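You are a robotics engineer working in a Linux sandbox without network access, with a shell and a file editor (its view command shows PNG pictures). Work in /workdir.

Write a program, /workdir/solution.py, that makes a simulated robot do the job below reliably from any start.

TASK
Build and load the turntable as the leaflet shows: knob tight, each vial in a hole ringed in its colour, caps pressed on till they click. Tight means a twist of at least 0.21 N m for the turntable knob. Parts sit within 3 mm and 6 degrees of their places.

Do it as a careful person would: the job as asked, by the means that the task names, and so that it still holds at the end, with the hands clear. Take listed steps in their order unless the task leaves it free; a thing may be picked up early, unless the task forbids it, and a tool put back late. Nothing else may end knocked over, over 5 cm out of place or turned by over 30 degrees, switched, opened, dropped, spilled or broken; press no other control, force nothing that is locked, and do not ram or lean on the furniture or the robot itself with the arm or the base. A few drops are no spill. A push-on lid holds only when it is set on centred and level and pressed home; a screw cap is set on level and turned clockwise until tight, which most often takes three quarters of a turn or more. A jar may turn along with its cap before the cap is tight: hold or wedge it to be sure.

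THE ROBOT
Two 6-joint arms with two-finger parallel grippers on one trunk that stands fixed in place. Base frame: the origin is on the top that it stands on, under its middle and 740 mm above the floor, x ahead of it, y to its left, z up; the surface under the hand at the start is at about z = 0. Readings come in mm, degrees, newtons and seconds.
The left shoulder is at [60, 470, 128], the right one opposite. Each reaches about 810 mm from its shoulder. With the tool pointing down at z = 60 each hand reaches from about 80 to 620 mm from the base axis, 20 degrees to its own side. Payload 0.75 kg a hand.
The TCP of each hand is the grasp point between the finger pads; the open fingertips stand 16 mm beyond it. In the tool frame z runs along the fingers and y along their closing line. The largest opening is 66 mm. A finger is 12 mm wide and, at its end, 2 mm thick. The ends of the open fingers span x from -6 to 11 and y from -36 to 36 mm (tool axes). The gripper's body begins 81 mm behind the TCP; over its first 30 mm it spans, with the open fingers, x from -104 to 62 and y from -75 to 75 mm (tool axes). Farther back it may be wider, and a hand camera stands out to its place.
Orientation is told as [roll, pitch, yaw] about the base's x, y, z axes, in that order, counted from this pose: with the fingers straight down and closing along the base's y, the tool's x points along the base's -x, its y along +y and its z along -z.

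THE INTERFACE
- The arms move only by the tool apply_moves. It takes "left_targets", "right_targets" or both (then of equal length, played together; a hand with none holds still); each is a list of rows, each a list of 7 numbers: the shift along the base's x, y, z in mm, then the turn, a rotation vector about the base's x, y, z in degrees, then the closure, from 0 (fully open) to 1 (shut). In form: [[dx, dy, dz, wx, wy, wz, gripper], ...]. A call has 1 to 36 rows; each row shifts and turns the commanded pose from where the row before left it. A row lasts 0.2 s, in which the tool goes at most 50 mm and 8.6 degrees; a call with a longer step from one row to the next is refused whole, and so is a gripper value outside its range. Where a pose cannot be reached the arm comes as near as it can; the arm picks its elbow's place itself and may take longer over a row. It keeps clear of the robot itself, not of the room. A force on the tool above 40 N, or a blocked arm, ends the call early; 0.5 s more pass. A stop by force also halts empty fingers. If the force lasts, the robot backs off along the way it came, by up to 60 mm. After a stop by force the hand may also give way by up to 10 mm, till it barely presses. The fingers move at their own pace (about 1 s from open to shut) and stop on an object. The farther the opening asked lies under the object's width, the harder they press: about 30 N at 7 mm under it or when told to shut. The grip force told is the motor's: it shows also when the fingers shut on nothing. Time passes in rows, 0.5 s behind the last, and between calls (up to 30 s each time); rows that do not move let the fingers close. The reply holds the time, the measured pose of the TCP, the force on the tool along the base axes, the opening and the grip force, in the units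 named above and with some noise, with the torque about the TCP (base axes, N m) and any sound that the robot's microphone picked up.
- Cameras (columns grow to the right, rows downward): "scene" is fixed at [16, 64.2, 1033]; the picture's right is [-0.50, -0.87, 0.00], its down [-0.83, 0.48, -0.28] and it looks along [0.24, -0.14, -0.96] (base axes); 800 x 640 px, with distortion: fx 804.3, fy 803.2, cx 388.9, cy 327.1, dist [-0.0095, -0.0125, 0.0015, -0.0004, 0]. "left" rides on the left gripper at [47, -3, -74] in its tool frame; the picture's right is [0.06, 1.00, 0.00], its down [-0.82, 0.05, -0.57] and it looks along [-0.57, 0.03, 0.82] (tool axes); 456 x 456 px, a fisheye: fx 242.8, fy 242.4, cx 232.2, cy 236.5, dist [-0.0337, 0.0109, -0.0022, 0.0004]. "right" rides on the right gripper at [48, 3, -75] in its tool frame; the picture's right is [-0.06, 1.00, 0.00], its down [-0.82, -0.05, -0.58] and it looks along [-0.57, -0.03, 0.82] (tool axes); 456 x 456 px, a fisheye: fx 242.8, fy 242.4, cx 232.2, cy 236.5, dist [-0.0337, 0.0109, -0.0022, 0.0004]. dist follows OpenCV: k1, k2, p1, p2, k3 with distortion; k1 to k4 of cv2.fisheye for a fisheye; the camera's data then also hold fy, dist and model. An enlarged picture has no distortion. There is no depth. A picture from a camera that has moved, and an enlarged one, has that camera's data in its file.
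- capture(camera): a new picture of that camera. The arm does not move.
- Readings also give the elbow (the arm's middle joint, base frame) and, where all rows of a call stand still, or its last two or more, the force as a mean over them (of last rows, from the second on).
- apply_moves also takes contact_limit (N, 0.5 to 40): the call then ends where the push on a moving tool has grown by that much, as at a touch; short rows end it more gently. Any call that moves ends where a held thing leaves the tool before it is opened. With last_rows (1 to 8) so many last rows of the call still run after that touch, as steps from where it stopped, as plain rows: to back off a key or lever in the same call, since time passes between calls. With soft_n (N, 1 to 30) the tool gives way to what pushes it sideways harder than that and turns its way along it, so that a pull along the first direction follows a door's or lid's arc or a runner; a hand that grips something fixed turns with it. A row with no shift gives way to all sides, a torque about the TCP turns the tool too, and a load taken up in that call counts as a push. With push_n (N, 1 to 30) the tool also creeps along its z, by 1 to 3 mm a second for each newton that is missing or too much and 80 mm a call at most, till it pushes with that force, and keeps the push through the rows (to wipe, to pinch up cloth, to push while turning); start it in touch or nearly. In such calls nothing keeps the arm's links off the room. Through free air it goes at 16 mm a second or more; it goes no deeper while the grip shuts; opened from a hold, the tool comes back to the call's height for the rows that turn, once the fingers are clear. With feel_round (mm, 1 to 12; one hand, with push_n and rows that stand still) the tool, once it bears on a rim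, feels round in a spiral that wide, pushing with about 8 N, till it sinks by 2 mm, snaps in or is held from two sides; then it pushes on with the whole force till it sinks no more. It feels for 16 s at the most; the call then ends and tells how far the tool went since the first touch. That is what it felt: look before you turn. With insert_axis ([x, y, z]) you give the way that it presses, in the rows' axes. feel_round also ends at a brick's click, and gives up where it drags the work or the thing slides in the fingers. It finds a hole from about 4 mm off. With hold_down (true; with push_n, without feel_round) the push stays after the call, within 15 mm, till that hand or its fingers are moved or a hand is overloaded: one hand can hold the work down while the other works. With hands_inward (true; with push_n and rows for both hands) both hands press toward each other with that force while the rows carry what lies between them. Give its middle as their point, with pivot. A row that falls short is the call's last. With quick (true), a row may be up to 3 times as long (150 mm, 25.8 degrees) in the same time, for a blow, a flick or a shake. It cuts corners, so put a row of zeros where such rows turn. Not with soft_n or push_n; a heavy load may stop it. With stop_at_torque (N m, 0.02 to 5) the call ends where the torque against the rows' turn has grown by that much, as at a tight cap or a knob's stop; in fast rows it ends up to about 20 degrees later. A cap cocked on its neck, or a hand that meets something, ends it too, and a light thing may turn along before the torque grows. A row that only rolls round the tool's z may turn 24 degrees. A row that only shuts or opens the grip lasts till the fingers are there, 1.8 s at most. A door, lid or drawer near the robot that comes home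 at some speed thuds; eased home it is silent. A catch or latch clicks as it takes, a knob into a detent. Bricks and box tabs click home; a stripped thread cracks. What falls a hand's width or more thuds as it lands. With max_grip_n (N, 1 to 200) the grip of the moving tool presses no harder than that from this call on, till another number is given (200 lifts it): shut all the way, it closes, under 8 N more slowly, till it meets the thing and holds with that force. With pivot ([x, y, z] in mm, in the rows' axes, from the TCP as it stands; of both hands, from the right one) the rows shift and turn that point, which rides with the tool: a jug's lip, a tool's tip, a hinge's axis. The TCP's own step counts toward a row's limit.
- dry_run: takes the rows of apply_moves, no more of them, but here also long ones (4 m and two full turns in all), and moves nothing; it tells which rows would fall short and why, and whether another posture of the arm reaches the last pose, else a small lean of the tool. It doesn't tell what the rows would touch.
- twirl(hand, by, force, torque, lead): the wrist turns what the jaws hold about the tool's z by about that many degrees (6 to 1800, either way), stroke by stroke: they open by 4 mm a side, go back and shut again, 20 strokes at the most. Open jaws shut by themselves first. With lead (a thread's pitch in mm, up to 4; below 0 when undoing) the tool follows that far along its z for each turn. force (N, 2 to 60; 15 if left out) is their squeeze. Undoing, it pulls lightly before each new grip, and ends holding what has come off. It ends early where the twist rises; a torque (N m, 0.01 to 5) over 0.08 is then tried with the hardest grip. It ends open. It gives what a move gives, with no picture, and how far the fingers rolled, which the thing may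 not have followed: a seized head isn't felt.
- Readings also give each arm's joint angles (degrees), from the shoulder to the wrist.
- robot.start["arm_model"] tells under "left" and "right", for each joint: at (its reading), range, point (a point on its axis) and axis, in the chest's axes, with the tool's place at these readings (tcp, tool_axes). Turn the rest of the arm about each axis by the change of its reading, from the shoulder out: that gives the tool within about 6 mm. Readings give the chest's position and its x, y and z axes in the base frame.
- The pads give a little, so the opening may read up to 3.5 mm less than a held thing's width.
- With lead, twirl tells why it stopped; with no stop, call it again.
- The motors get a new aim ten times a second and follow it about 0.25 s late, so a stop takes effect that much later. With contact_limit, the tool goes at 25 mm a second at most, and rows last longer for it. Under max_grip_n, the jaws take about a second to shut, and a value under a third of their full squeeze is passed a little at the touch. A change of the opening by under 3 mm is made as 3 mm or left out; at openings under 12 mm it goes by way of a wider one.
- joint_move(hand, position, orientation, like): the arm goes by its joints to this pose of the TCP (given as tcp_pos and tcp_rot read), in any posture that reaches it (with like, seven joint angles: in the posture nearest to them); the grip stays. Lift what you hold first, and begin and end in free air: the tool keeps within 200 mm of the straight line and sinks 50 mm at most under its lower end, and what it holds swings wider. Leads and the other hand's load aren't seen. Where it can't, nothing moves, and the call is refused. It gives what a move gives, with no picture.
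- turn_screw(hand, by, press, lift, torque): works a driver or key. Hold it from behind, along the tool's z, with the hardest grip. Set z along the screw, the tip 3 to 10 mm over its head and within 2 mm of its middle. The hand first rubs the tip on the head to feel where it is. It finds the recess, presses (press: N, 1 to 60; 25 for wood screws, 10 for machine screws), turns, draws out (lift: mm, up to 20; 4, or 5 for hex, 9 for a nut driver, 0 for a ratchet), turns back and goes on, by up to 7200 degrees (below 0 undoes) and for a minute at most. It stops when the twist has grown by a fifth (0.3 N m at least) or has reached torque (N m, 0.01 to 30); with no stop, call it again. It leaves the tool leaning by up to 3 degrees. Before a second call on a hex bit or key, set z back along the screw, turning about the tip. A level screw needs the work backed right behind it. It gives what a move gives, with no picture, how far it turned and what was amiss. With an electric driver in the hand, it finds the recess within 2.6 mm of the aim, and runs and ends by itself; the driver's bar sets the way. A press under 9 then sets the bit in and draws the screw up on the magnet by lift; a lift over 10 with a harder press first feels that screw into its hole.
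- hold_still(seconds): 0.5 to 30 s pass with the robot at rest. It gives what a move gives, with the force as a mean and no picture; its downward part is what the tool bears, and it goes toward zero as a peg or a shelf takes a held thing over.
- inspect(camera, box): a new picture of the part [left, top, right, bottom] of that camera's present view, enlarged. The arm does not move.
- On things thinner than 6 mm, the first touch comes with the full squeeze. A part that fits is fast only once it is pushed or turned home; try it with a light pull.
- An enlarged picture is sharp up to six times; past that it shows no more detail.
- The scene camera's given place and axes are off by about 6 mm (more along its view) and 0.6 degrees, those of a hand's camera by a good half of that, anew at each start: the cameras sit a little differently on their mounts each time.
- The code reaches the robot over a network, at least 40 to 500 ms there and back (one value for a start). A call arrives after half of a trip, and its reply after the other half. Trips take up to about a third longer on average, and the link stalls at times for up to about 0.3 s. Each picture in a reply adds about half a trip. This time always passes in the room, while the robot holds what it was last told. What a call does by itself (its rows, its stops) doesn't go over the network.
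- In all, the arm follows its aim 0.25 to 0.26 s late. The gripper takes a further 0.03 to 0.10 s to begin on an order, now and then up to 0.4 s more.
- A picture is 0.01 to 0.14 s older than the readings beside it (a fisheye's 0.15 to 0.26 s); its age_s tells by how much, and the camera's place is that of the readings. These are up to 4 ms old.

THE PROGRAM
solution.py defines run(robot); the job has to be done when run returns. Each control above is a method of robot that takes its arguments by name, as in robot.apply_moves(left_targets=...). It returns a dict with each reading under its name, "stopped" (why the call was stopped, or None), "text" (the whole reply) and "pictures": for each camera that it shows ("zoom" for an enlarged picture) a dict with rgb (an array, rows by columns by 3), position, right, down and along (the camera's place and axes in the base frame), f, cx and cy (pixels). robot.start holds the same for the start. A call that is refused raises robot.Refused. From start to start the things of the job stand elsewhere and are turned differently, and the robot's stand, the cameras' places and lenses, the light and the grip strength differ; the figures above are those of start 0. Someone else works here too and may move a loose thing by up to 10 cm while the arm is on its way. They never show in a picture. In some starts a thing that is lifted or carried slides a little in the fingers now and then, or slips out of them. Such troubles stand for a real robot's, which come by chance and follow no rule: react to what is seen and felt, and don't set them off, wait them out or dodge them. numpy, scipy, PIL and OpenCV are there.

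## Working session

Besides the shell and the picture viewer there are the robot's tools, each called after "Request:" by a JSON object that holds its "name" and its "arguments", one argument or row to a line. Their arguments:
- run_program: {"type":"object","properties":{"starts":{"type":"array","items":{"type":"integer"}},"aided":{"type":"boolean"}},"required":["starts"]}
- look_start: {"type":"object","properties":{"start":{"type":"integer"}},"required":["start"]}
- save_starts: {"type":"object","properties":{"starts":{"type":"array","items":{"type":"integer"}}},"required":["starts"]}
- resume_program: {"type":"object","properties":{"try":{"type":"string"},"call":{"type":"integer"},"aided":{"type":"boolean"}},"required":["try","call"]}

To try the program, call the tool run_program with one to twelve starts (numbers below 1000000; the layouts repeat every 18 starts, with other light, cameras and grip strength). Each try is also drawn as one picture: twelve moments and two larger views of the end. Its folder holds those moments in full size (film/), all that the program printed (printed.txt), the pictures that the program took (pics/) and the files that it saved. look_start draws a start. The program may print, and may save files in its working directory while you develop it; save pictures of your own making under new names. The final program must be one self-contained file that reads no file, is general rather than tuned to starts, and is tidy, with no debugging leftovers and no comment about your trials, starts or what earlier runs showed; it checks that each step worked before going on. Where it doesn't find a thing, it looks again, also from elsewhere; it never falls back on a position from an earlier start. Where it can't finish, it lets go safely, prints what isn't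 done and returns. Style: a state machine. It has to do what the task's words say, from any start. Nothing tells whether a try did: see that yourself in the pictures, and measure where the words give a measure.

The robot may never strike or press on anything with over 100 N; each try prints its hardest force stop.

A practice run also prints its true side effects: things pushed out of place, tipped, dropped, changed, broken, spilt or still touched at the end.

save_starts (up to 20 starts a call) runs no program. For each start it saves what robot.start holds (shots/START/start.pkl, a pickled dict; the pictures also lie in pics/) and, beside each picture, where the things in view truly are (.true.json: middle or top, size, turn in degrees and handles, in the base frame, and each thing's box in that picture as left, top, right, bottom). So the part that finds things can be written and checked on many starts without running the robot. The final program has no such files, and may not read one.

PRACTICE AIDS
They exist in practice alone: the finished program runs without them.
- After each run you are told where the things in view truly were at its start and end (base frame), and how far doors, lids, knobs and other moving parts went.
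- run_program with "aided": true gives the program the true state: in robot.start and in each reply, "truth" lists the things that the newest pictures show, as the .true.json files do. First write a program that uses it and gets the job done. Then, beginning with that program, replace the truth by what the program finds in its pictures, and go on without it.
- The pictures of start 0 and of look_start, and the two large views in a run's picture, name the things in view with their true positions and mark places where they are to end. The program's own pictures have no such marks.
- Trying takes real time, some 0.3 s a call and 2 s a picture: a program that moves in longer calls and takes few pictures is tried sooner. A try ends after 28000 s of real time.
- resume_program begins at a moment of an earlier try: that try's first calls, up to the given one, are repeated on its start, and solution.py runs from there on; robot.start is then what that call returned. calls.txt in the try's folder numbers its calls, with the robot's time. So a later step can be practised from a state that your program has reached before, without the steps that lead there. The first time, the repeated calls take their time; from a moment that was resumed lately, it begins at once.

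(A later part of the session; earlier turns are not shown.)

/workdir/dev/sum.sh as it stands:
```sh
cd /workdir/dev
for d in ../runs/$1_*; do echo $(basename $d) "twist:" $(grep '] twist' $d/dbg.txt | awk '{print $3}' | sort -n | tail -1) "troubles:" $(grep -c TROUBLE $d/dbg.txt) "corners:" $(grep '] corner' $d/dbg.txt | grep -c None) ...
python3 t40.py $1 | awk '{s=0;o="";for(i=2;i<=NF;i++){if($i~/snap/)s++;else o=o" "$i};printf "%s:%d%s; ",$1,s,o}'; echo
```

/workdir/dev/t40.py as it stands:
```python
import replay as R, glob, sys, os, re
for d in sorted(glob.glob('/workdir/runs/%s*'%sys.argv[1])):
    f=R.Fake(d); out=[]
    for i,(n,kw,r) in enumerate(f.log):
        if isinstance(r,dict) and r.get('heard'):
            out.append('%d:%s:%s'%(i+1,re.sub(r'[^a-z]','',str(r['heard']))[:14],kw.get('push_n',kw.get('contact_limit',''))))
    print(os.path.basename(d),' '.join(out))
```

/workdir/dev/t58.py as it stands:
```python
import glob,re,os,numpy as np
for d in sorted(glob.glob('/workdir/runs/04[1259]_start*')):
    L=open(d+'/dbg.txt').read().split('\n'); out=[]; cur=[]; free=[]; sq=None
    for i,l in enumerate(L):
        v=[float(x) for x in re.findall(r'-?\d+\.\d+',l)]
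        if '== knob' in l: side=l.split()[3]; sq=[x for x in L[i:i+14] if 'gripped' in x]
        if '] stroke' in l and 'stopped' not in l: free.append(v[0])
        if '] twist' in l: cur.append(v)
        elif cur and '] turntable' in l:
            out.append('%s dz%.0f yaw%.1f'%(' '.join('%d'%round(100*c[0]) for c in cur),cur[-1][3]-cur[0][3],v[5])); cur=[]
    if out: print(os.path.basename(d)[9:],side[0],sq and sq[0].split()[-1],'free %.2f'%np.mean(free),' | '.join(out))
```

Request:
{"name": "run_program", "arguments": {
  "starts": [93,94,95,96,97,98,99,100,101,102]
}}

```text
start 93: the program ran to its end; ended at 1171 s after 624 calls; force stops 0; side effects: none; picture: runs/057_start93/film.png
truly, at the start (base frame, mm): turntable base middle [281.0, -23.0, 35.0], turned -88.0 degrees; brass spacer middle [222.0, 181.0, 8.0], turned -58.0 degrees; brass spacer middle [-13.0, 128.0, 8.0], turned 43.0 degrees; brass spacer middle [269.0, 99.0, 8.0], turned 136.0 degrees; hole plate middle [352.0, 225.0, 9.0], turned 7.0 degrees; blue banded vial middle [233.0, -186.0, 23.0], turned 134.0 degrees; orange banded vial middle [154.0, 149.0, 23.0], turned -12.0 degrees; green banded vial middle [93.0, -155.0, 23.0], turned -8.0 degrees; orange banded vial middle [366.0, -326.0, 23.0], turned 25.0 degrees; green banded vial middle [418.0, -90.0, 23.0], turned -116.0 degrees; blue banded vial middle [142.0, -138.0, 23.0], turned 133.0 degrees; turntable knob middle [95.0, 284.0, 8.0], turned 117.0 degrees; snap cap middle [544.0, -183.0, 6.0], turned 23.0 degrees; snap cap middle [416.0, 14.0, 6.0], turned -166.0 degrees; snap cap middle [312.0, -321.0, 6.0], turned 160.0 degrees; snap cap middle [50.0, -104.0, 6.0], turned 61.0 degrees
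truly, at the end (base frame, mm): turntable base middle [280.0, -24.0, 35.0], turned -89.0 degrees; hole plate middle [280.0, -24.0, 49.0], turned -88.0 degrees; blue banded vial middle [322.0, 22.0, 47.0], turned 136.0 degrees; orange banded vial middle [238.0, -70.0, 47.0], turned 4.0 degrees; green banded vial middle [342.0, -22.0, 47.0], turned -65.0 degrees; orange banded vial middle [325.0, -66.0, 47.0], turned 42.0 degrees; green banded vial middle [283.0, -85.0, 47.0], turned -98.0 degrees; blue banded vial middle [219.0, -25.0, 47.0], turned 121.0 degrees; turntable knob middle [280.0, -24.0, 66.0], turned 114.0 degrees; snap cap middle [325.0, -66.0, 67.0], turned 142.0 degrees; snap cap middle [283.0, -85.0, 67.0], turned -139.0 degrees; snap cap middle [342.0, -22.0, 67.0], turned -153.0 degrees; snap cap middle [238.0, -70.0, 67.0], turned 25.0 degrees; snap cap middle [219.0, -25.0, 67.0], turned -148.0 degrees; snap cap middle [322.0, 22.0, 67.0], turned -96.0 degrees; gas inlet tube middle [321.0, 520.0, 54.0], turned -90.0 degrees
fetch: the cap is not where it was
The turntable is built and loaded.
calls 624 real 640

start 94: the program ran to its end; ended at 1254 s after 639 calls; force stops 0; side effects: none; picture: runs/057_start94/film.png
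truly, at the start (base frame, mm): turntable base middle [330.0, -90.0, 35.0], turned -79.0 degrees; brass spacer middle [78.0, -45.0, 8.0], turned 17.0 degrees; brass spacer middle [135.0, -211.0, 8.0], turned 44.0 degrees; brass spacer middle [93.0, 71.0, 8.0], turned -23.0 degrees; hole plate middle [374.0, 107.0, 9.0], turned -89.0 degrees; blue banded vial middle [474.0, -95.0, 23.0], turned 58.0 degrees; orange banded vial middle [589.0, -287.0, 23.0], turned 160.0 degrees; green banded vial middle [292.0, -231.0, 23.0], turned -145.0 degrees; orange banded vial middle [539.0, -276.0, 23.0], turned 164.0 degrees; green banded vial middle [130.0, -110.0, 23.0], turned -5.0 degrees; blue banded vial middle [318.0, -305.0, 23.0], turned 87.0 degrees; turntable knob middle [217.0, 228.0, 8.0], turned -29.0 degrees; snap cap middle [476.0, -49.0, 6.0], turned 106.0 degrees; snap cap middle [276.0, -475.0, 6.0], turned 153.0 degrees; snap cap middle [175.0, -263.0, 6.0], turned -133.0 degrees; snap cap middle [131.0, -306.0, 6.0], turned -155.0 degrees
truly, at the end (base frame, mm): turntable base middle [330.0, -90.0, 35.0], turned -80.0 degrees; hole plate middle [330.0, -91.0, 49.0], turned -80.0 degrees; blue banded vial middle [269.0, -101.0, 47.0], turned 66.0 degrees; orange banded vial middle [381.0, -126.0, 47.0], turned -87.0 degrees; green banded vial middle [342.0, -152.0, 47.0], turned -120.0 degrees; orange banded vial middle [294.0, -142.0, 47.0], turned 142.0 degrees; green banded vial middle [391.0, -80.0, 47.0], turned -39.0 degrees; blue banded vial middle [365.0, -40.0, 47.0], turned 97.0 degrees; turntable knob middle [330.0, -90.0, 66.0], turned -54.0 degrees; snap cap middle [342.0, -151.0, 68.0], turned 117.0 degrees; snap cap middle [365.0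, -40.0, 68.0], turned -151.0 degrees; snap cap middle [294.0, -141.0, 68.0], turned -139.0 degrees; snap cap middle [269.0, -101.0, 68.0], turned -161.0 degrees; snap cap middle [391.0, -80.0, 68.0], turned 101.0 degrees; snap cap middle [381.0, -126.0, 67.0], turned 131.0 degrees; electrode holder middle [345.0, 480.0, 17.0], turned -90.0 degrees
The turntable is built and loaded.
calls 639 real 659

start 95: the program ran to its end; ended at 2316 s after 1246 calls; force stops 0; side effects: none; picture: runs/057_start95/film.png
truly, at the start (base frame, mm): turntable base middle [343.0, -62.0, 35.0], turned 7.0 degrees; brass spacer middle [206.0, 338.0, 8.0], turned 145.0 degrees; brass spacer middle [454.0, 77.0, 8.0], turned 65.0 degrees; brass spacer middle [254.0, 252.0, 8.0], turned -116.0 degrees; hole plate middle [397.0, 245.0, 9.0], turned -172.0 degrees; blue banded vial middle [355.0, -395.0, 23.0], turned -44.0 degrees; orange banded vial middle [575.0, -161.0, 23.0], turned -58.0 degrees; green banded vial middle [535.0, -206.0, 23.0], turned -58.0 degrees; orange banded vial middle [224.0, -338.0, 23.0], turned -97.0 degrees; green banded vial middle [490.0, -154.0, 23.0], turned -125.0 degrees; blue banded vial middle [269.0, -186.0, 23.0], turned -139.0 degrees; turntable knob middle [192.0, 55.0, 8.0], turned 127.0 degrees; snap cap middle [591.0, -238.0, 6.0], turned 84.0 degrees; snap cap middle [463.0, -24.0, 6.0], turned 77.0 degrees; snap cap middle [146.0, -228.0, 6.0], turned 27.0 degrees; snap cap middle [185.0, -46.0, 6.0], turned -29.0 degrees
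truly, at the end (base frame, mm): turntable base middle [343.0, -63.0, 35.0], turned 5.0 degrees; brass spacer middle [340.0, -28.0, 32.0], turned -138.0 degrees; hole plate middle [343.0, -62.0, 49.0], turned 5.0 degrees; blue banded vial middle [295.0, -23.0, 47.0], turned -15.0 degrees; orange banded vial middle [390.0, -102.0, 47.0], turned -55.0 degrees; green banded vial middle [337.0, 0.0, 47.0], turned 6.0 degrees; orange banded vial middle [383.0, -15.0, 47.0], turned -66.0 degrees; green banded vial middle [404.0, -56.0, 47.0], turned -119.0 degrees; blue banded vial middle [349.0, -123.0, 47.0], turned -135.0 degrees; turntable knob middle [343.0, -63.0, 66.0], turned 82.0 degrees; snap cap middle [383.0, -15.0, 67.0], turned 119.0 degrees; snap cap middle [390.0, -102.0, 67.0], turned -68.0 degrees; snap cap middle [311.0, 7.0, 50.0], turned -95.0 degrees; snap cap middle [404.0, -56.0, 67.0], turned -55.0 degrees; snap cap middle [337.0, 0.0, 67.0], turned -120.0 degrees; snap cap middle [349.0, -123.0, 68.0], turned 114.0 degrees
check_cap: the cap in hole 6 is not in its place
check_cap: the cap in hole 6 is not in its place
check_cap: the cap in hole 6 is not in its place
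salvage: the cap is not where it was
salvage: the cap is not where it was
salvage: the cap is not where it was
relay: no part for the cap in hole 6 is to be had
Not done: cap in hole 6
calls 1246 real 1423

start 96: the program ran to its end; ended at 1404 s after 626 calls; force stops 0; side effects: none; picture: runs/057_start96/film.png
truly, at the start (base frame, mm): turntable base middle [206.0, -60.0, 35.0], turned -81.0 degrees; brass spacer middle [-34.0, 148.0, 8.0], turned 101.0 degrees; brass spacer middle [55.0, 68.0, 8.0], turned 159.0 degrees; brass spacer middle [159.0, 70.0, 8.0], turned 104.0 degrees; hole plate middle [287.0, 191.0, 9.0], turned -90.0 degrees; blue banded vial middle [347.0, -113.0, 23.0], turned -148.0 degrees; orange banded vial middle [192.0, -286.0, 23.0], turned 94.0 degrees; green banded vial middle [418.0, -348.0, 23.0], turned 89.0 degrees; orange banded vial middle [147.0, -308.0, 23.0], turned -5.0 degrees; green banded vial middle [132.0, -362.0, 23.0], turned 36.0 degrees; blue banded vial middle [469.0, -244.0, 23.0], turned 10.0 degrees; turntable knob middle [276.0, 365.0, 8.0], turned 143.0 degrees; snap cap middle [106.0, 117.0, 6.0], turned -23.0 degrees; snap cap middle [332.0, -417.0, 6.0], turned -34.0 degrees; snap cap middle [73.0, -172.0, 6.0], turned -1.0 degrees; snap cap middle [341.0, 75.0, 6.0], turned 39.0 degrees
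truly, at the end (base frame, mm): turntable base middle [206.0, -59.0, 35.0], turned -81.0 degrees; hole plate middle [206.0, -59.0, 49.0], turned -81.0 degrees; blue banded vial middle [145.0, -69.0, 47.0], turned -124.0 degrees; orange banded vial middle [170.0, -109.0, 47.0], turned 119.0 degrees; green banded vial middle [267.0, -49.0, 47.0], turned 114.0 degrees; orange banded vial middle [256.0, -97.0, 47.0], turned 4.0 degrees; green banded vial middle [216.0, -120.0, 47.0], turned 46.0 degrees; blue banded vial middle [242.0, -8.0, 47.0], turned 81.0 degrees; turntable knob middle [206.0, -59.0, 66.0], turned 74.0 degrees; snap cap middle [217.0, -120.0, 68.0], turned -41.0 degrees; snap cap middle [242.0, -9.0, 68.0], turned 19.0 degrees; snap cap middle [267.0, -49.0, 68.0], turned -100.0 degrees; snap cap middle [145.0, -69.0, 68.0], turned -5.0 degrees; snap cap middle [256.0, -97.0, 68.0], turned 34.0 degrees; snap cap middle [170.0, -109.0, 68.0], turned 180.0 degrees; rubber septum middle [219.0, 470.0, 35.0], turned -90.0 degrees
fetch: the spacer is not where it was
The turntable is built and loaded.
calls 626 real 703

start 97: the program ran to its end; ended at 1323 s after 663 calls; force stops 0; side effects: none; picture: runs/057_start97/film.png
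truly, at the start (base frame, mm): turntable base middle [272.0, -77.0, 35.0], turned -97.0 degrees; brass spacer middle [145.0, -89.0, 8.0], turned -69.0 degrees; brass spacer middle [400.0, 5.0, 8.0], turned 17.0 degrees; brass spacer middle [220.0, 54.0, 8.0], turned -113.0 degrees; hole plate middle [346.0, 261.0, 9.0], turned -3.0 degrees; blue banded vial middle [244.0, -419.0, 23.0], turned 33.0 degrees; orange banded vial middle [410.0, -64.0, 23.0], turned 107.0 degrees; green banded vial middle [117.0, -217.0, 23.0], turned -95.0 degrees; orange banded vial middle [285.0, -210.0, 23.0], turned -83.0 degrees; green banded vial middle [74.0, -311.0, 23.0], turned 132.0 degrees; blue banded vial middle [211.0, -353.0, 23.0], turned 166.0 degrees; turntable knob middle [144.0, 239.0, 8.0], turned 87.0 degrees; snap cap middle [80.0, 45.0, 6.0], turned -168.0 degrees; snap cap middle [182.0, -225.0, 6.0], turned 121.0 degrees; snap cap middle [185.0, -441.0, 6.0], turned -65.0 degrees; snap cap middle [467.0, -315.0, 6.0], turned -29.0 degrees
truly, at the end (base frame, mm): turntable base middle [272.0, -76.0, 35.0], turned -98.0 degrees; hole plate middle [272.0, -76.0, 49.0], turned -98.0 degrees; blue banded vial middle [321.0, -39.0, 47.0], turned 83.0 degrees; orange banded vial middle [310.0, -126.0, 47.0], turned 98.0 degrees; green banded vial middle [264.0, -137.0, 47.0], turned -102.0 degrees; orange banded vial middle [223.0, -113.0, 47.0], turned -32.0 degrees; green banded vial middle [334.0, -85.0, 47.0], turned 59.0 degrees; blue banded vial middle [211.0, -68.0, 47.0], turned -173.0 degrees; turntable knob middle [272.0, -76.0, 66.0], turned 54.0 degrees; snap cap middle [334.0, -85.0, 67.0], turned 160.0 degrees; snap cap middle [223.0, -113.0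, 67.0], turned 129.0 degrees; snap cap middle [321.0, -39.0, 67.0], turned -3.0 degrees; snap cap middle [310.0, -126.0, 67.0], turned 8.0 degrees; snap cap middle [211.0, -68.0, 67.0], turned 76.0 degrees; snap cap middle [264.0, -137.0, 67.0], turned -66.0 degrees; black indicator electrode middle [321.0, 460.0, 56.0], turned -90.0 degrees
fetch: the spacer is not where it was
The turntable is built and loaded.
calls 663 real 685

start 98: the program ran to its end; ended at 1360 s after 667 calls; force stops 0; side effects: none; picture: runs/057_start98/film.png
truly, at the start (base frame, mm): turntable base middle [350.0, -49.0, 35.0], turned -91.0 degrees; brass spacer middle [301.0, -243.0, 8.0], turned -44.0 degrees; brass spacer middle [388.0, 60.0, 8.0], turned -51.0 degrees; brass spacer middle [411.0, 104.0, 8.0], turned -122.0 degrees; hole plate middle [289.0, 264.0, 9.0], turned -14.0 degrees; blue banded vial middle [487.0, -61.0, 23.0], turned -156.0 degrees; orange banded vial middle [62.0, -310.0, 23.0], turned -57.0 degrees; green banded vial middle [482.0, -203.0, 23.0], turned -92.0 degrees; orange banded vial middle [48.0, -243.0, 23.0], turned 77.0 degrees; green banded vial middle [207.0, -272.0, 23.0], turned -82.0 degrees; blue banded vial middle [215.0, 76.0, 23.0], turned -56.0 degrees; turntable knob middle [130.0, 91.0, 8.0], turned 80.0 degrees; snap cap middle [285.0, -178.0, 6.0], turned -51.0 degrees; snap cap middle [303.0, -423.0, 6.0], turned -87.0 degrees; snap cap middle [112.0, -86.0, 6.0], turned 58.0 degrees; snap cap middle [463.0, 83.0, 6.0], turned -137.0 degrees
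truly, at the end (base frame, mm): turntable base middle [351.0, -50.0, 35.0], turned -92.0 degrees; brass spacer middle [340.0, -17.0, 32.0], turned 14.0 degrees; hole plate middle [351.0, -50.0, 49.0], turned -91.0 degrees; blue banded vial middle [395.0, -7.0, 47.0], turned -127.0 degrees; orange banded vial middle [306.0, -93.0, 47.0], turned -119.0 degrees; green banded vial middle [413.0, -51.0, 47.0], turned -79.0 degrees; orange banded vial middle [393.0, -95.0, 47.0], turned 30.0 degrees; green banded vial middle [350.0, -113.0, 47.0], turned -66.0 degrees; blue banded vial middle [289.0, -48.0, 47.0], turned -73.0 degrees; turntable knob middle [351.0, -50.0, 66.0], turned 39.0 degrees; snap cap middle [306.0, -93.0, 68.0], turned -49.0 degrees; snap cap middle [395.0, -7.0, 67.0], turned -45.0 degrees; snap cap middle [394.0, -95.0, 68.0], turned 13.0 degrees; snap cap middle [350.0, -113.0, 68.0], turned -153.0 degrees; snap cap middle [413.0, -51.0, 67.0], turned -15.0 degrees; snap cap middle [289.0, -48.0, 67.0], turned 116.0 degrees
The turntable is built and loaded.
calls 667 real 700

start 99: the program ran to its end; ended at 1475 s after 681 calls; force stops 0; side effects: none; picture: runs/057_start99/film.png
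truly, at the start (base frame, mm): turntable base middle [310.0, -17.0, 35.0], turned 104.0 degrees; brass spacer middle [114.0, 60.0, 8.0], turned -151.0 degrees; brass spacer middle [121.0, 112.0, 8.0], turned 144.0 degrees; brass spacer middle [118.0, -52.0, 8.0], turned -78.0 degrees; hole plate middle [359.0, 244.0, 9.0], turned 88.0 degrees; blue banded vial middle [475.0, 53.0, 23.0], turned -123.0 degrees; orange banded vial middle [445.0, 108.0, 23.0], turned 168.0 degrees; green banded vial middle [379.0, -424.0, 23.0], turned -108.0 degrees; orange banded vial middle [150.0, -159.0, 23.0], turned 129.0 degrees; green banded vial middle [156.0, -115.0, 23.0], turned 141.0 degrees; blue banded vial middle [311.0, -201.0, 23.0], turned -4.0 degrees; turntable knob middle [231.0, 135.0, 8.0], turned -147.0 degrees; snap cap middle [261.0, -374.0, 6.0], turned -57.0 degrees; snap cap middle [556.0, -245.0, 6.0], turned -51.0 degrees; snap cap middle [318.0, -251.0, 6.0], turned 137.0 degrees; snap cap middle [156.0, -247.0, 6.0], turned -27.0 degrees
truly, at the end (base frame, mm): turntable base middle [310.0, -17.0, 35.0], turned 104.0 degrees; brass spacer middle [277.0, -25.0, 32.0], turned 98.0 degrees; brass spacer middle [330.0, -45.0, 32.0], turned -42.0 degrees; hole plate middle [311.0, -17.0, 49.0], turned 104.0 degrees; blue banded vial middle [371.0, -3.0, 47.0], turned -138.0 degrees; orange banded vial middle [343.0, 36.0, 47.0], turned 154.0 degrees; green banded vial middle [250.0, -33.0, 47.0], turned -80.0 degrees; orange banded vial middle [258.0, 14.0, 47.0], turned 128.0 degrees; green banded vial middle [296.0, 44.0, 47.0], turned 138.0 degrees; blue banded vial middle [279.0, -71.0, 47.0], turned -6.0 degrees; turntable knob middle [310.0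, -17.0, 66.0], turned -167.0 degrees; snap cap middle [250.0, -33.0, 67.0], turned -14.0 degrees; snap cap middle [279.0, -71.0, 67.0], turned 77.0 degrees; snap cap middle [371.0, -3.0, 67.0], turned 150.0 degrees; snap cap middle [296.0, 44.0, 67.0], turned -31.0 degrees; snap cap middle [343.0, 36.0, 67.0], turned -82.0 degrees
The turntable is built and loaded.
calls 681 real 746

start 100: the program ran to its end; ended at 1116 s after 642 calls; force stops 0; side effects: none; picture: runs/057_start100/film.png
truly, at the start (base frame, mm): turntable base middle [350.0, -136.0, 35.0], turned -98.0 degrees; brass spacer middle [217.0, 118.0, 8.0], turned 108.0 degrees; brass spacer middle [83.0, 27.0, 8.0], turned 3.0 degrees; brass spacer middle [271.0, 87.0, 8.0], turned -177.0 degrees; hole plate middle [405.0, 126.0, 9.0], turned -98.0 degrees; blue banded vial middle [578.0, -331.0, 23.0], turned 143.0 degrees; orange banded vial middle [156.0, -157.0, 23.0], turned 77.0 degrees; green banded vial middle [307.0, -400.0, 23.0], turned 154.0 degrees; orange banded vial middle [301.0, -476.0, 23.0], turned -63.0 degrees; green banded vial middle [322.0, -295.0, 23.0], turned -120.0 degrees; blue banded vial middle [491.0, -39.0, 23.0], turned -51.0 degrees; turntable knob middle [246.0, 33.0, 8.0], turned -140.0 degrees; snap cap middle [255.0, -318.0, 6.0], turned -80.0 degrees; snap cap middle [516.0, -403.0, 6.0], turned 93.0 degrees; snap cap middle [206.0, -269.0, 6.0], turned -141.0 degrees; snap cap middle [251.0, -432.0, 6.0], turned -144.0 degrees
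truly, at the end (base frame, mm): turntable base middle [350.0, -135.0, 35.0], turned -97.0 degrees; brass spacer middle [384.0, -139.0, 32.0], turned 25.0 degrees; brass spacer middle [343.0, -102.0, 32.0], turned 38.0 degrees; brass spacer middle [335.0, -165.0, 32.0], turned 164.0 degrees; hole plate middle [350.0, -135.0, 49.0], turned -97.0 degrees; blue banded vial middle [399.0, -96.0, 47.0], turned 106.0 degrees; orange banded vial middle [301.0, -173.0, 47.0], turned 68.0 degrees; green banded vial middle [411.0, -142.0, 47.0], turned 139.0 degrees; orange banded vial middle [389.0, -183.0, 47.0], turned -26.0 degrees; green banded vial middle [343.0, -197.0, 47.0], turned -81.0 degrees; blue banded vial middle [288.0, -127.0, 47.0], turned -44.0 degrees; turntable knob middle [350.0, -135.0, 66.0], turned 176.0 degrees; snap cap middle [343.0, -197.0, 67.0], turned -71.0 degrees; snap cap middle [389.0, -183.0, 67.0], turned 115.0 degrees; snap cap middle [301.0, -173.0, 67.0], turned -149.0 degrees; snap cap middle [411.0, -142.0, 67.0], turned -122.0 degrees
The turntable is built and loaded.
calls 642 real 626

start 101: the program ran to its end; ended at 1324 s after 673 calls; force stops 0; side effects: none; picture: runs/057_start101/film.png
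truly, at the start (base frame, mm): turntable base middle [274.0, -37.0, 35.0], turned 7.0 degrees; brass spacer middle [95.0, -52.0, 8.0], turned -152.0 degrees; brass spacer middle [416.0, -20.0, 8.0], turned 121.0 degrees; brass spacer middle [96.0, 305.0, 8.0], turned 142.0 degrees; hole plate middle [366.0, 192.0, 9.0], turned -59.0 degrees; blue banded vial middle [416.0, -142.0, 23.0], turned -85.0 degrees; orange banded vial middle [189.0, -335.0, 23.0], turned 62.0 degrees; green banded vial middle [554.0, -229.0, 23.0], turned -1.0 degrees; orange banded vial middle [270.0, -301.0, 23.0], turned 24.0 degrees; green banded vial middle [112.0, -108.0, 23.0], turned -104.0 degrees; blue banded vial middle [330.0, -375.0, 23.0], turned 28.0 degrees; turntable knob middle [123.0, 42.0, 8.0], turned -136.0 degrees; snap cap middle [563.0, -343.0, 6.0], turned 11.0 degrees; snap cap middle [277.0, -227.0, 6.0], turned -44.0 degrees; snap cap middle [457.0, -14.0, 6.0], turned 88.0 degrees; snap cap middle [320.0, -256.0, 6.0], turned -179.0 degrees
truly, at the end (base frame, mm): turntable base middle [274.0, -37.0, 35.0], turned 7.0 degrees; hole plate middle [274.0, -38.0, 49.0], turned 7.0 degrees; blue banded vial middle [282.0, -99.0, 47.0], turned -63.0 degrees; orange banded vial middle [313.0, 11.0, 47.0], turned 70.0 degrees; green banded vial middle [267.0, 23.0, 47.0], turned 23.0 degrees; orange banded vial middle [324.0, -75.0, 47.0], turned 46.0 degrees; green banded vial middle [336.0, -30.0, 47.0], turned -142.0 degrees; blue banded vial middle [225.0, 1.0, 47.0], turned 65.0 degrees; turntable knob middle [274.0, -37.0, 66.0], turned -180.0 degrees; snap cap middle [225.0, 1.0, 67.0], turned 77.0 degrees; snap cap middle [336.0, -30.0, 68.0], turned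 -41.0 degrees; snap cap middle [324.0, -75.0, 67.0], turned 94.0 degrees; snap cap middle [313.0, 11.0, 67.0], turned -156.0 degrees; snap cap middle [282.0, -99.0, 67.0], turned -24.0 degrees; snap cap middle [267.0, 23.0, 67.0], turned 18.0 degrees; gas inlet tube middle [371.0, 470.0, 54.0], turned -90.0 degrees
fetch: the spacer slipped out of the fingers
The turntable is built and loaded.
calls 673 real 721

start 102: the program ran to its end; ended at 1255 s after 636 calls; force stops 0; side effects: none; picture: runs/057_start102/film.png
truly, at the start (base frame, mm): turntable base middle [355.0, 5.0, 35.0], turned 124.0 degrees; brass spacer middle [209.0, 82.0, 8.0], turned -38.0 degrees; brass spacer middle [321.0, -244.0, 8.0], turned -63.0 degrees; brass spacer middle [76.0, 218.0, 8.0], turned 166.0 degrees; hole plate middle [380.0, 230.0, 9.0], turned 172.0 degrees; blue banded vial middle [305.0, -307.0, 23.0], turned 32.0 degrees; orange banded vial middle [307.0, -381.0, 23.0], turned 6.0 degrees; green banded vial middle [260.0, -225.0, 23.0], turned -74.0 degrees; orange banded vial middle [366.0, -436.0, 23.0], turned 30.0 degrees; green banded vial middle [417.0, -358.0, 23.0], turned 62.0 degrees; blue banded vial middle [145.0, -137.0, 23.0], turned 170.0 degrees; turntable knob middle [193.0, 184.0, 8.0], turned 133.0 degrees; snap cap middle [543.0, -294.0, 6.0], turned -149.0 degrees; snap cap middle [428.0, -143.0, 6.0], turned -58.0 degrees; snap cap middle [159.0, -256.0, 6.0], turned -148.0 degrees; snap cap middle [170.0, -25.0, 6.0], turned 99.0 degrees
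truly, at the end (base frame, mm): turntable base middle [355.0, 4.0, 35.0], turned 124.0 degrees; brass spacer middle [327.0, -15.0, 32.0], turned -77.0 degrees; brass spacer middle [383.0, -16.0, 32.0], turned -150.0 degrees; hole plate middle [355.0, 3.0, 49.0], turned 124.0 degrees; blue banded vial middle [343.0, -57.0, 47.0], turned 52.0 degrees; orange banded vial middle [367.0, 65.0, 47.0], turned 55.0 degrees; green banded vial middle [321.0, 55.0, 47.0], turned -8.0 degrees; orange banded vial middle [295.0, 16.0, 47.0], turned 96.0 degrees; green banded vial middle [304.0, -31.0, 47.0], turned 38.0 degrees; blue banded vial middle [407.0, 39.0, 47.0], turned 145.0 degrees; turntable knob middle [355.0, 4.0, 66.0], turned -28.0 degrees; snap cap middle [304.0, -31.0, 68.0], turned -100.0 degrees; snap cap middle [408.0, 39.0, 68.0], turned -97.0 degrees; snap cap middle [321.0, 55.0, 67.0], turned -142.0 degrees; snap cap middle [367.0, 65.0, 67.0], turned 118.0 degrees; snap cap middle [294.0, 16.0, 68.0], turned -88.0 degrees
The turntable is built and loaded.
calls 636 real 646
```

```bash
cd /workdir; sh dev/sum.sh 057; sed -i "s/runs\/04\[1259\]_start\*'/runs\/'+__import__('sys').argv[1]+'_start*'/" dev/t58.py; python3 dev/t58.py 057
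```

```text
057_start100 twist: 0.42 troubles: 0 corners: 0/2 3116222
057_start101 twist: 0.36 troubles: 1 corners: 0/2 3116222
057_start102 twist: 0.37 troubles: 0 corners: 0/2 3116222
057_start93 twist: 0.37 troubles: 1 corners: 0/2 3116222
057_start94 twist: 0.35 troubles: 0 corners: 0/2 3116222
057_start95 twist: 0.37 troubles: 7 corners: 0/2 3116222
057_start96 twist: 0.35 troubles: 1 corners: 0/2 3116222
057_start97 twist: 0.35 troubles: 1 corners: 0/2 3116222
057_start98 twist: 0.41 troubles: 0 corners: 0/2 3116222
057_start99 twist: 0.35 troubles: 0 corners: 0/2 3116222
057_start100:6; 057_start101:6; 057_start102:6; 057_start93:6; 057_start94:6; 057_start95:5; 057_start96:6; 057_start97:6; 057_start98:6; 057_start99:6; 
100 r 29.0 free 0.04 16 21 24 25 30 32 42 dz-0 yaw-0.2
101 r 23.7 free 0.03 14 15 20 24 26 31 31 36 dz-1 yaw-0.3
102 l 33.6 free 0.03 30 27 32 -1 dz-0 yaw0.2 | 17 37 dz-0 yaw-0.0
93 l 26.2 free 0.05 27 28 37 dz-0 yaw-0.1
94 r 33.1 free 0.03 14 25 25 33 35 dz-0 yaw-0.1
95 r 25.2 free 0.04 9 19 16 21 24 32 37 dz-1 yaw-0.3
96 l 33.0 free 0.04 23 35 dz0 yaw-0.1
97 r 32.5 free 0.04 19 20 28 29 35 dz-0 yaw-0.1
98 r 33.3 free 0.05 29 26 34 41 dz0 yaw-0.2
99 l 32.8 free 0.04 15 18 16 7 dz-1 yaw-0.1 | 15 27 32 35 dz-0 yaw-0.1
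```

```bash
cd /workdir; mkdir -p bak/src_v8 && cp src/* bak/src_v8/; wc -l src/*; ls runs | tail -12; cat runs/057_start95/printed.txt | cut -c1-250 | tail -30; grep -v examine runs/057_start95/dbg.txt | cut -c1-220 | tail -70
```

```text
   143 src/a_head.py
   570 src/b_vision.py
    60 src/c_chain.py
   239 src/d_arm.py
   222 src/e_world.py
   187 src/f_plan.py
   191 src/g_survey.py
   355 src/h_skills.py
   400 src/i_job.py
  2367 total
055_start86
056_start85
057_start100
057_start101
057_start102
057_start93
057_start94
057_start95
057_start96
057_start97
057_start98
057_start99
check_cap: the cap in hole 6 is not in its place
check_cap: the cap in hole 6 is not in its place
check_cap: the cap in hole 6 is not in its place
salvage: the cap is not where it was
salvage: the cap is not where it was
salvage: the cap is not where it was
relay: no part for the cap in hole 6 is to be had
Not done: cap in hole 6
calls 1246 real 1423
[651] TROUBLE the cap in hole 6 is not in its place   
[651] state recover
[653] state resume
[656] turntable [0.0 2.0 1.9] [0.1 0.3 1.0] 0.9 154
[658] turntable [-0.4 -0.4  0.6] [-0.2  0.1  0.1] 0.71 96
[659] in place [-2.5 -0.8 -0.2] 0.3 40 2.65
[659] TROUBLE the cap in hole 6 is not in its place   
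[659] state recover
[661] state resume
[664] turntable [ 0.5 -0.8 -1.9] [-0.0 -0.2 -1.1] 0.9 162
[666] turntable [ 0.5 -0.6  0.1] [ 0.1 -0.0 -0.0] 0.88 142
[667] in place [-0.6  0.2  1.6] 0.35 40 0.59
[667] TROUBLE the cap in hole 6 is not in its place   
[667] state recover
[669] state search
[669] search 0 ['cap'] None
[669] state search
[669] search 1 ['cap'] None
[672] == salvage cap 2 -> 1 left 20.0 40.0 11.41 [314.0  -0.3  44.0]
[672] state salvage
[676] TROUBLE the cap is not where it was   
[676] state recover
[678] state search
[678] search 0 ['cap'] [314.0  -0.3   0.0]
[692] state search
[692] search 1 ['cap'] [314.0  -0.3   0.0]
[783] state search
[783] search 2 ['cap'] [314.0  -0.3   0.0]
[875] state search
[875] search 3 ['cap'] [314.0  -0.3   0.0]
[878] == salvage cap 2 -> 1 left 20.0 40.0 9.16 [314.1   1.9  44.0]
[878] state salvage
[882] TROUBLE the cap is not where it was   
[882] state recover
[884] state search
[884] search 0 ['cap'] [314.1   1.9   0.0]
[897] state search
[897] search 1 ['cap'] [314.1   1.9   0.0]
[973] state search
[973] search 2 ['cap'] [314.1   1.9   0.0]
[1062] state search
[1062] search 3 ['cap'] [314.1   1.9   0.0]
[1101] == salvage cap 2 -> 1 left 20.0 40.0 11.09 [313.7   0.1  44.0]
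[1101] state salvage
[1105] TROUBLE the cap is not where it was   
[1105] state recover
[1107] state search
[1107] search 0 ['cap'] [313.7   0.1   0.0]
[1121] state search
[1121] search 1 ['cap'] [313.7   0.1   0.0]
[1205] state search
[1205] search 2 ['cap'] [313.7   0.1   0.0]
[1229] state relay
[1229] TROUBLE no part for the cap in hole 6 is to be had   
[1229] state recover
[1231] state review
[1233] turntable [-0.6  1.4  1.2] [0.1 0.1 1.1] 0.87 162
[1234] turntable [-0.1  0.3  0.4] [0.1 0.1 0.1] 0.85 164
[1235] in place [-0.1  0.3  0.5] 0.7 80 0.32
[1236] turntable [-0.1  0.1 -0.0] [0.1 0.1 0.0] 0.86 163
[1237] in place [-0.4  0.7  0.0] 1.0 40 0.79
[1238] turntable [-0.1  0.1 -0.0] [0.0 0.1 0.0] 0.83 164
[1239] in place [-0.2  0.0  0.0] 1.0 40 0.17
[1240] turntable [-0.0  0.0 -0.0] [ 0.0  0.1 -0.0] 0.86 162
[1241] in place [-0.3 -0.3 -0.0] 1.0 40 0.46
[1242] turntable [-0.1  0.1  0.1] [-0.0 -0.0 -0.0] 0.86 162
[1243] in place [-0.1 -0.0 -0.0] 1.0 40 0.12
[1244] turntable [-0.0  0.1  0.1] [ 0.0 -0.0  0.0] 0.87 166
[1245] in place [-0.6 -0.4 -0.0] 0.95 40 0.73
[1245] state finish
```

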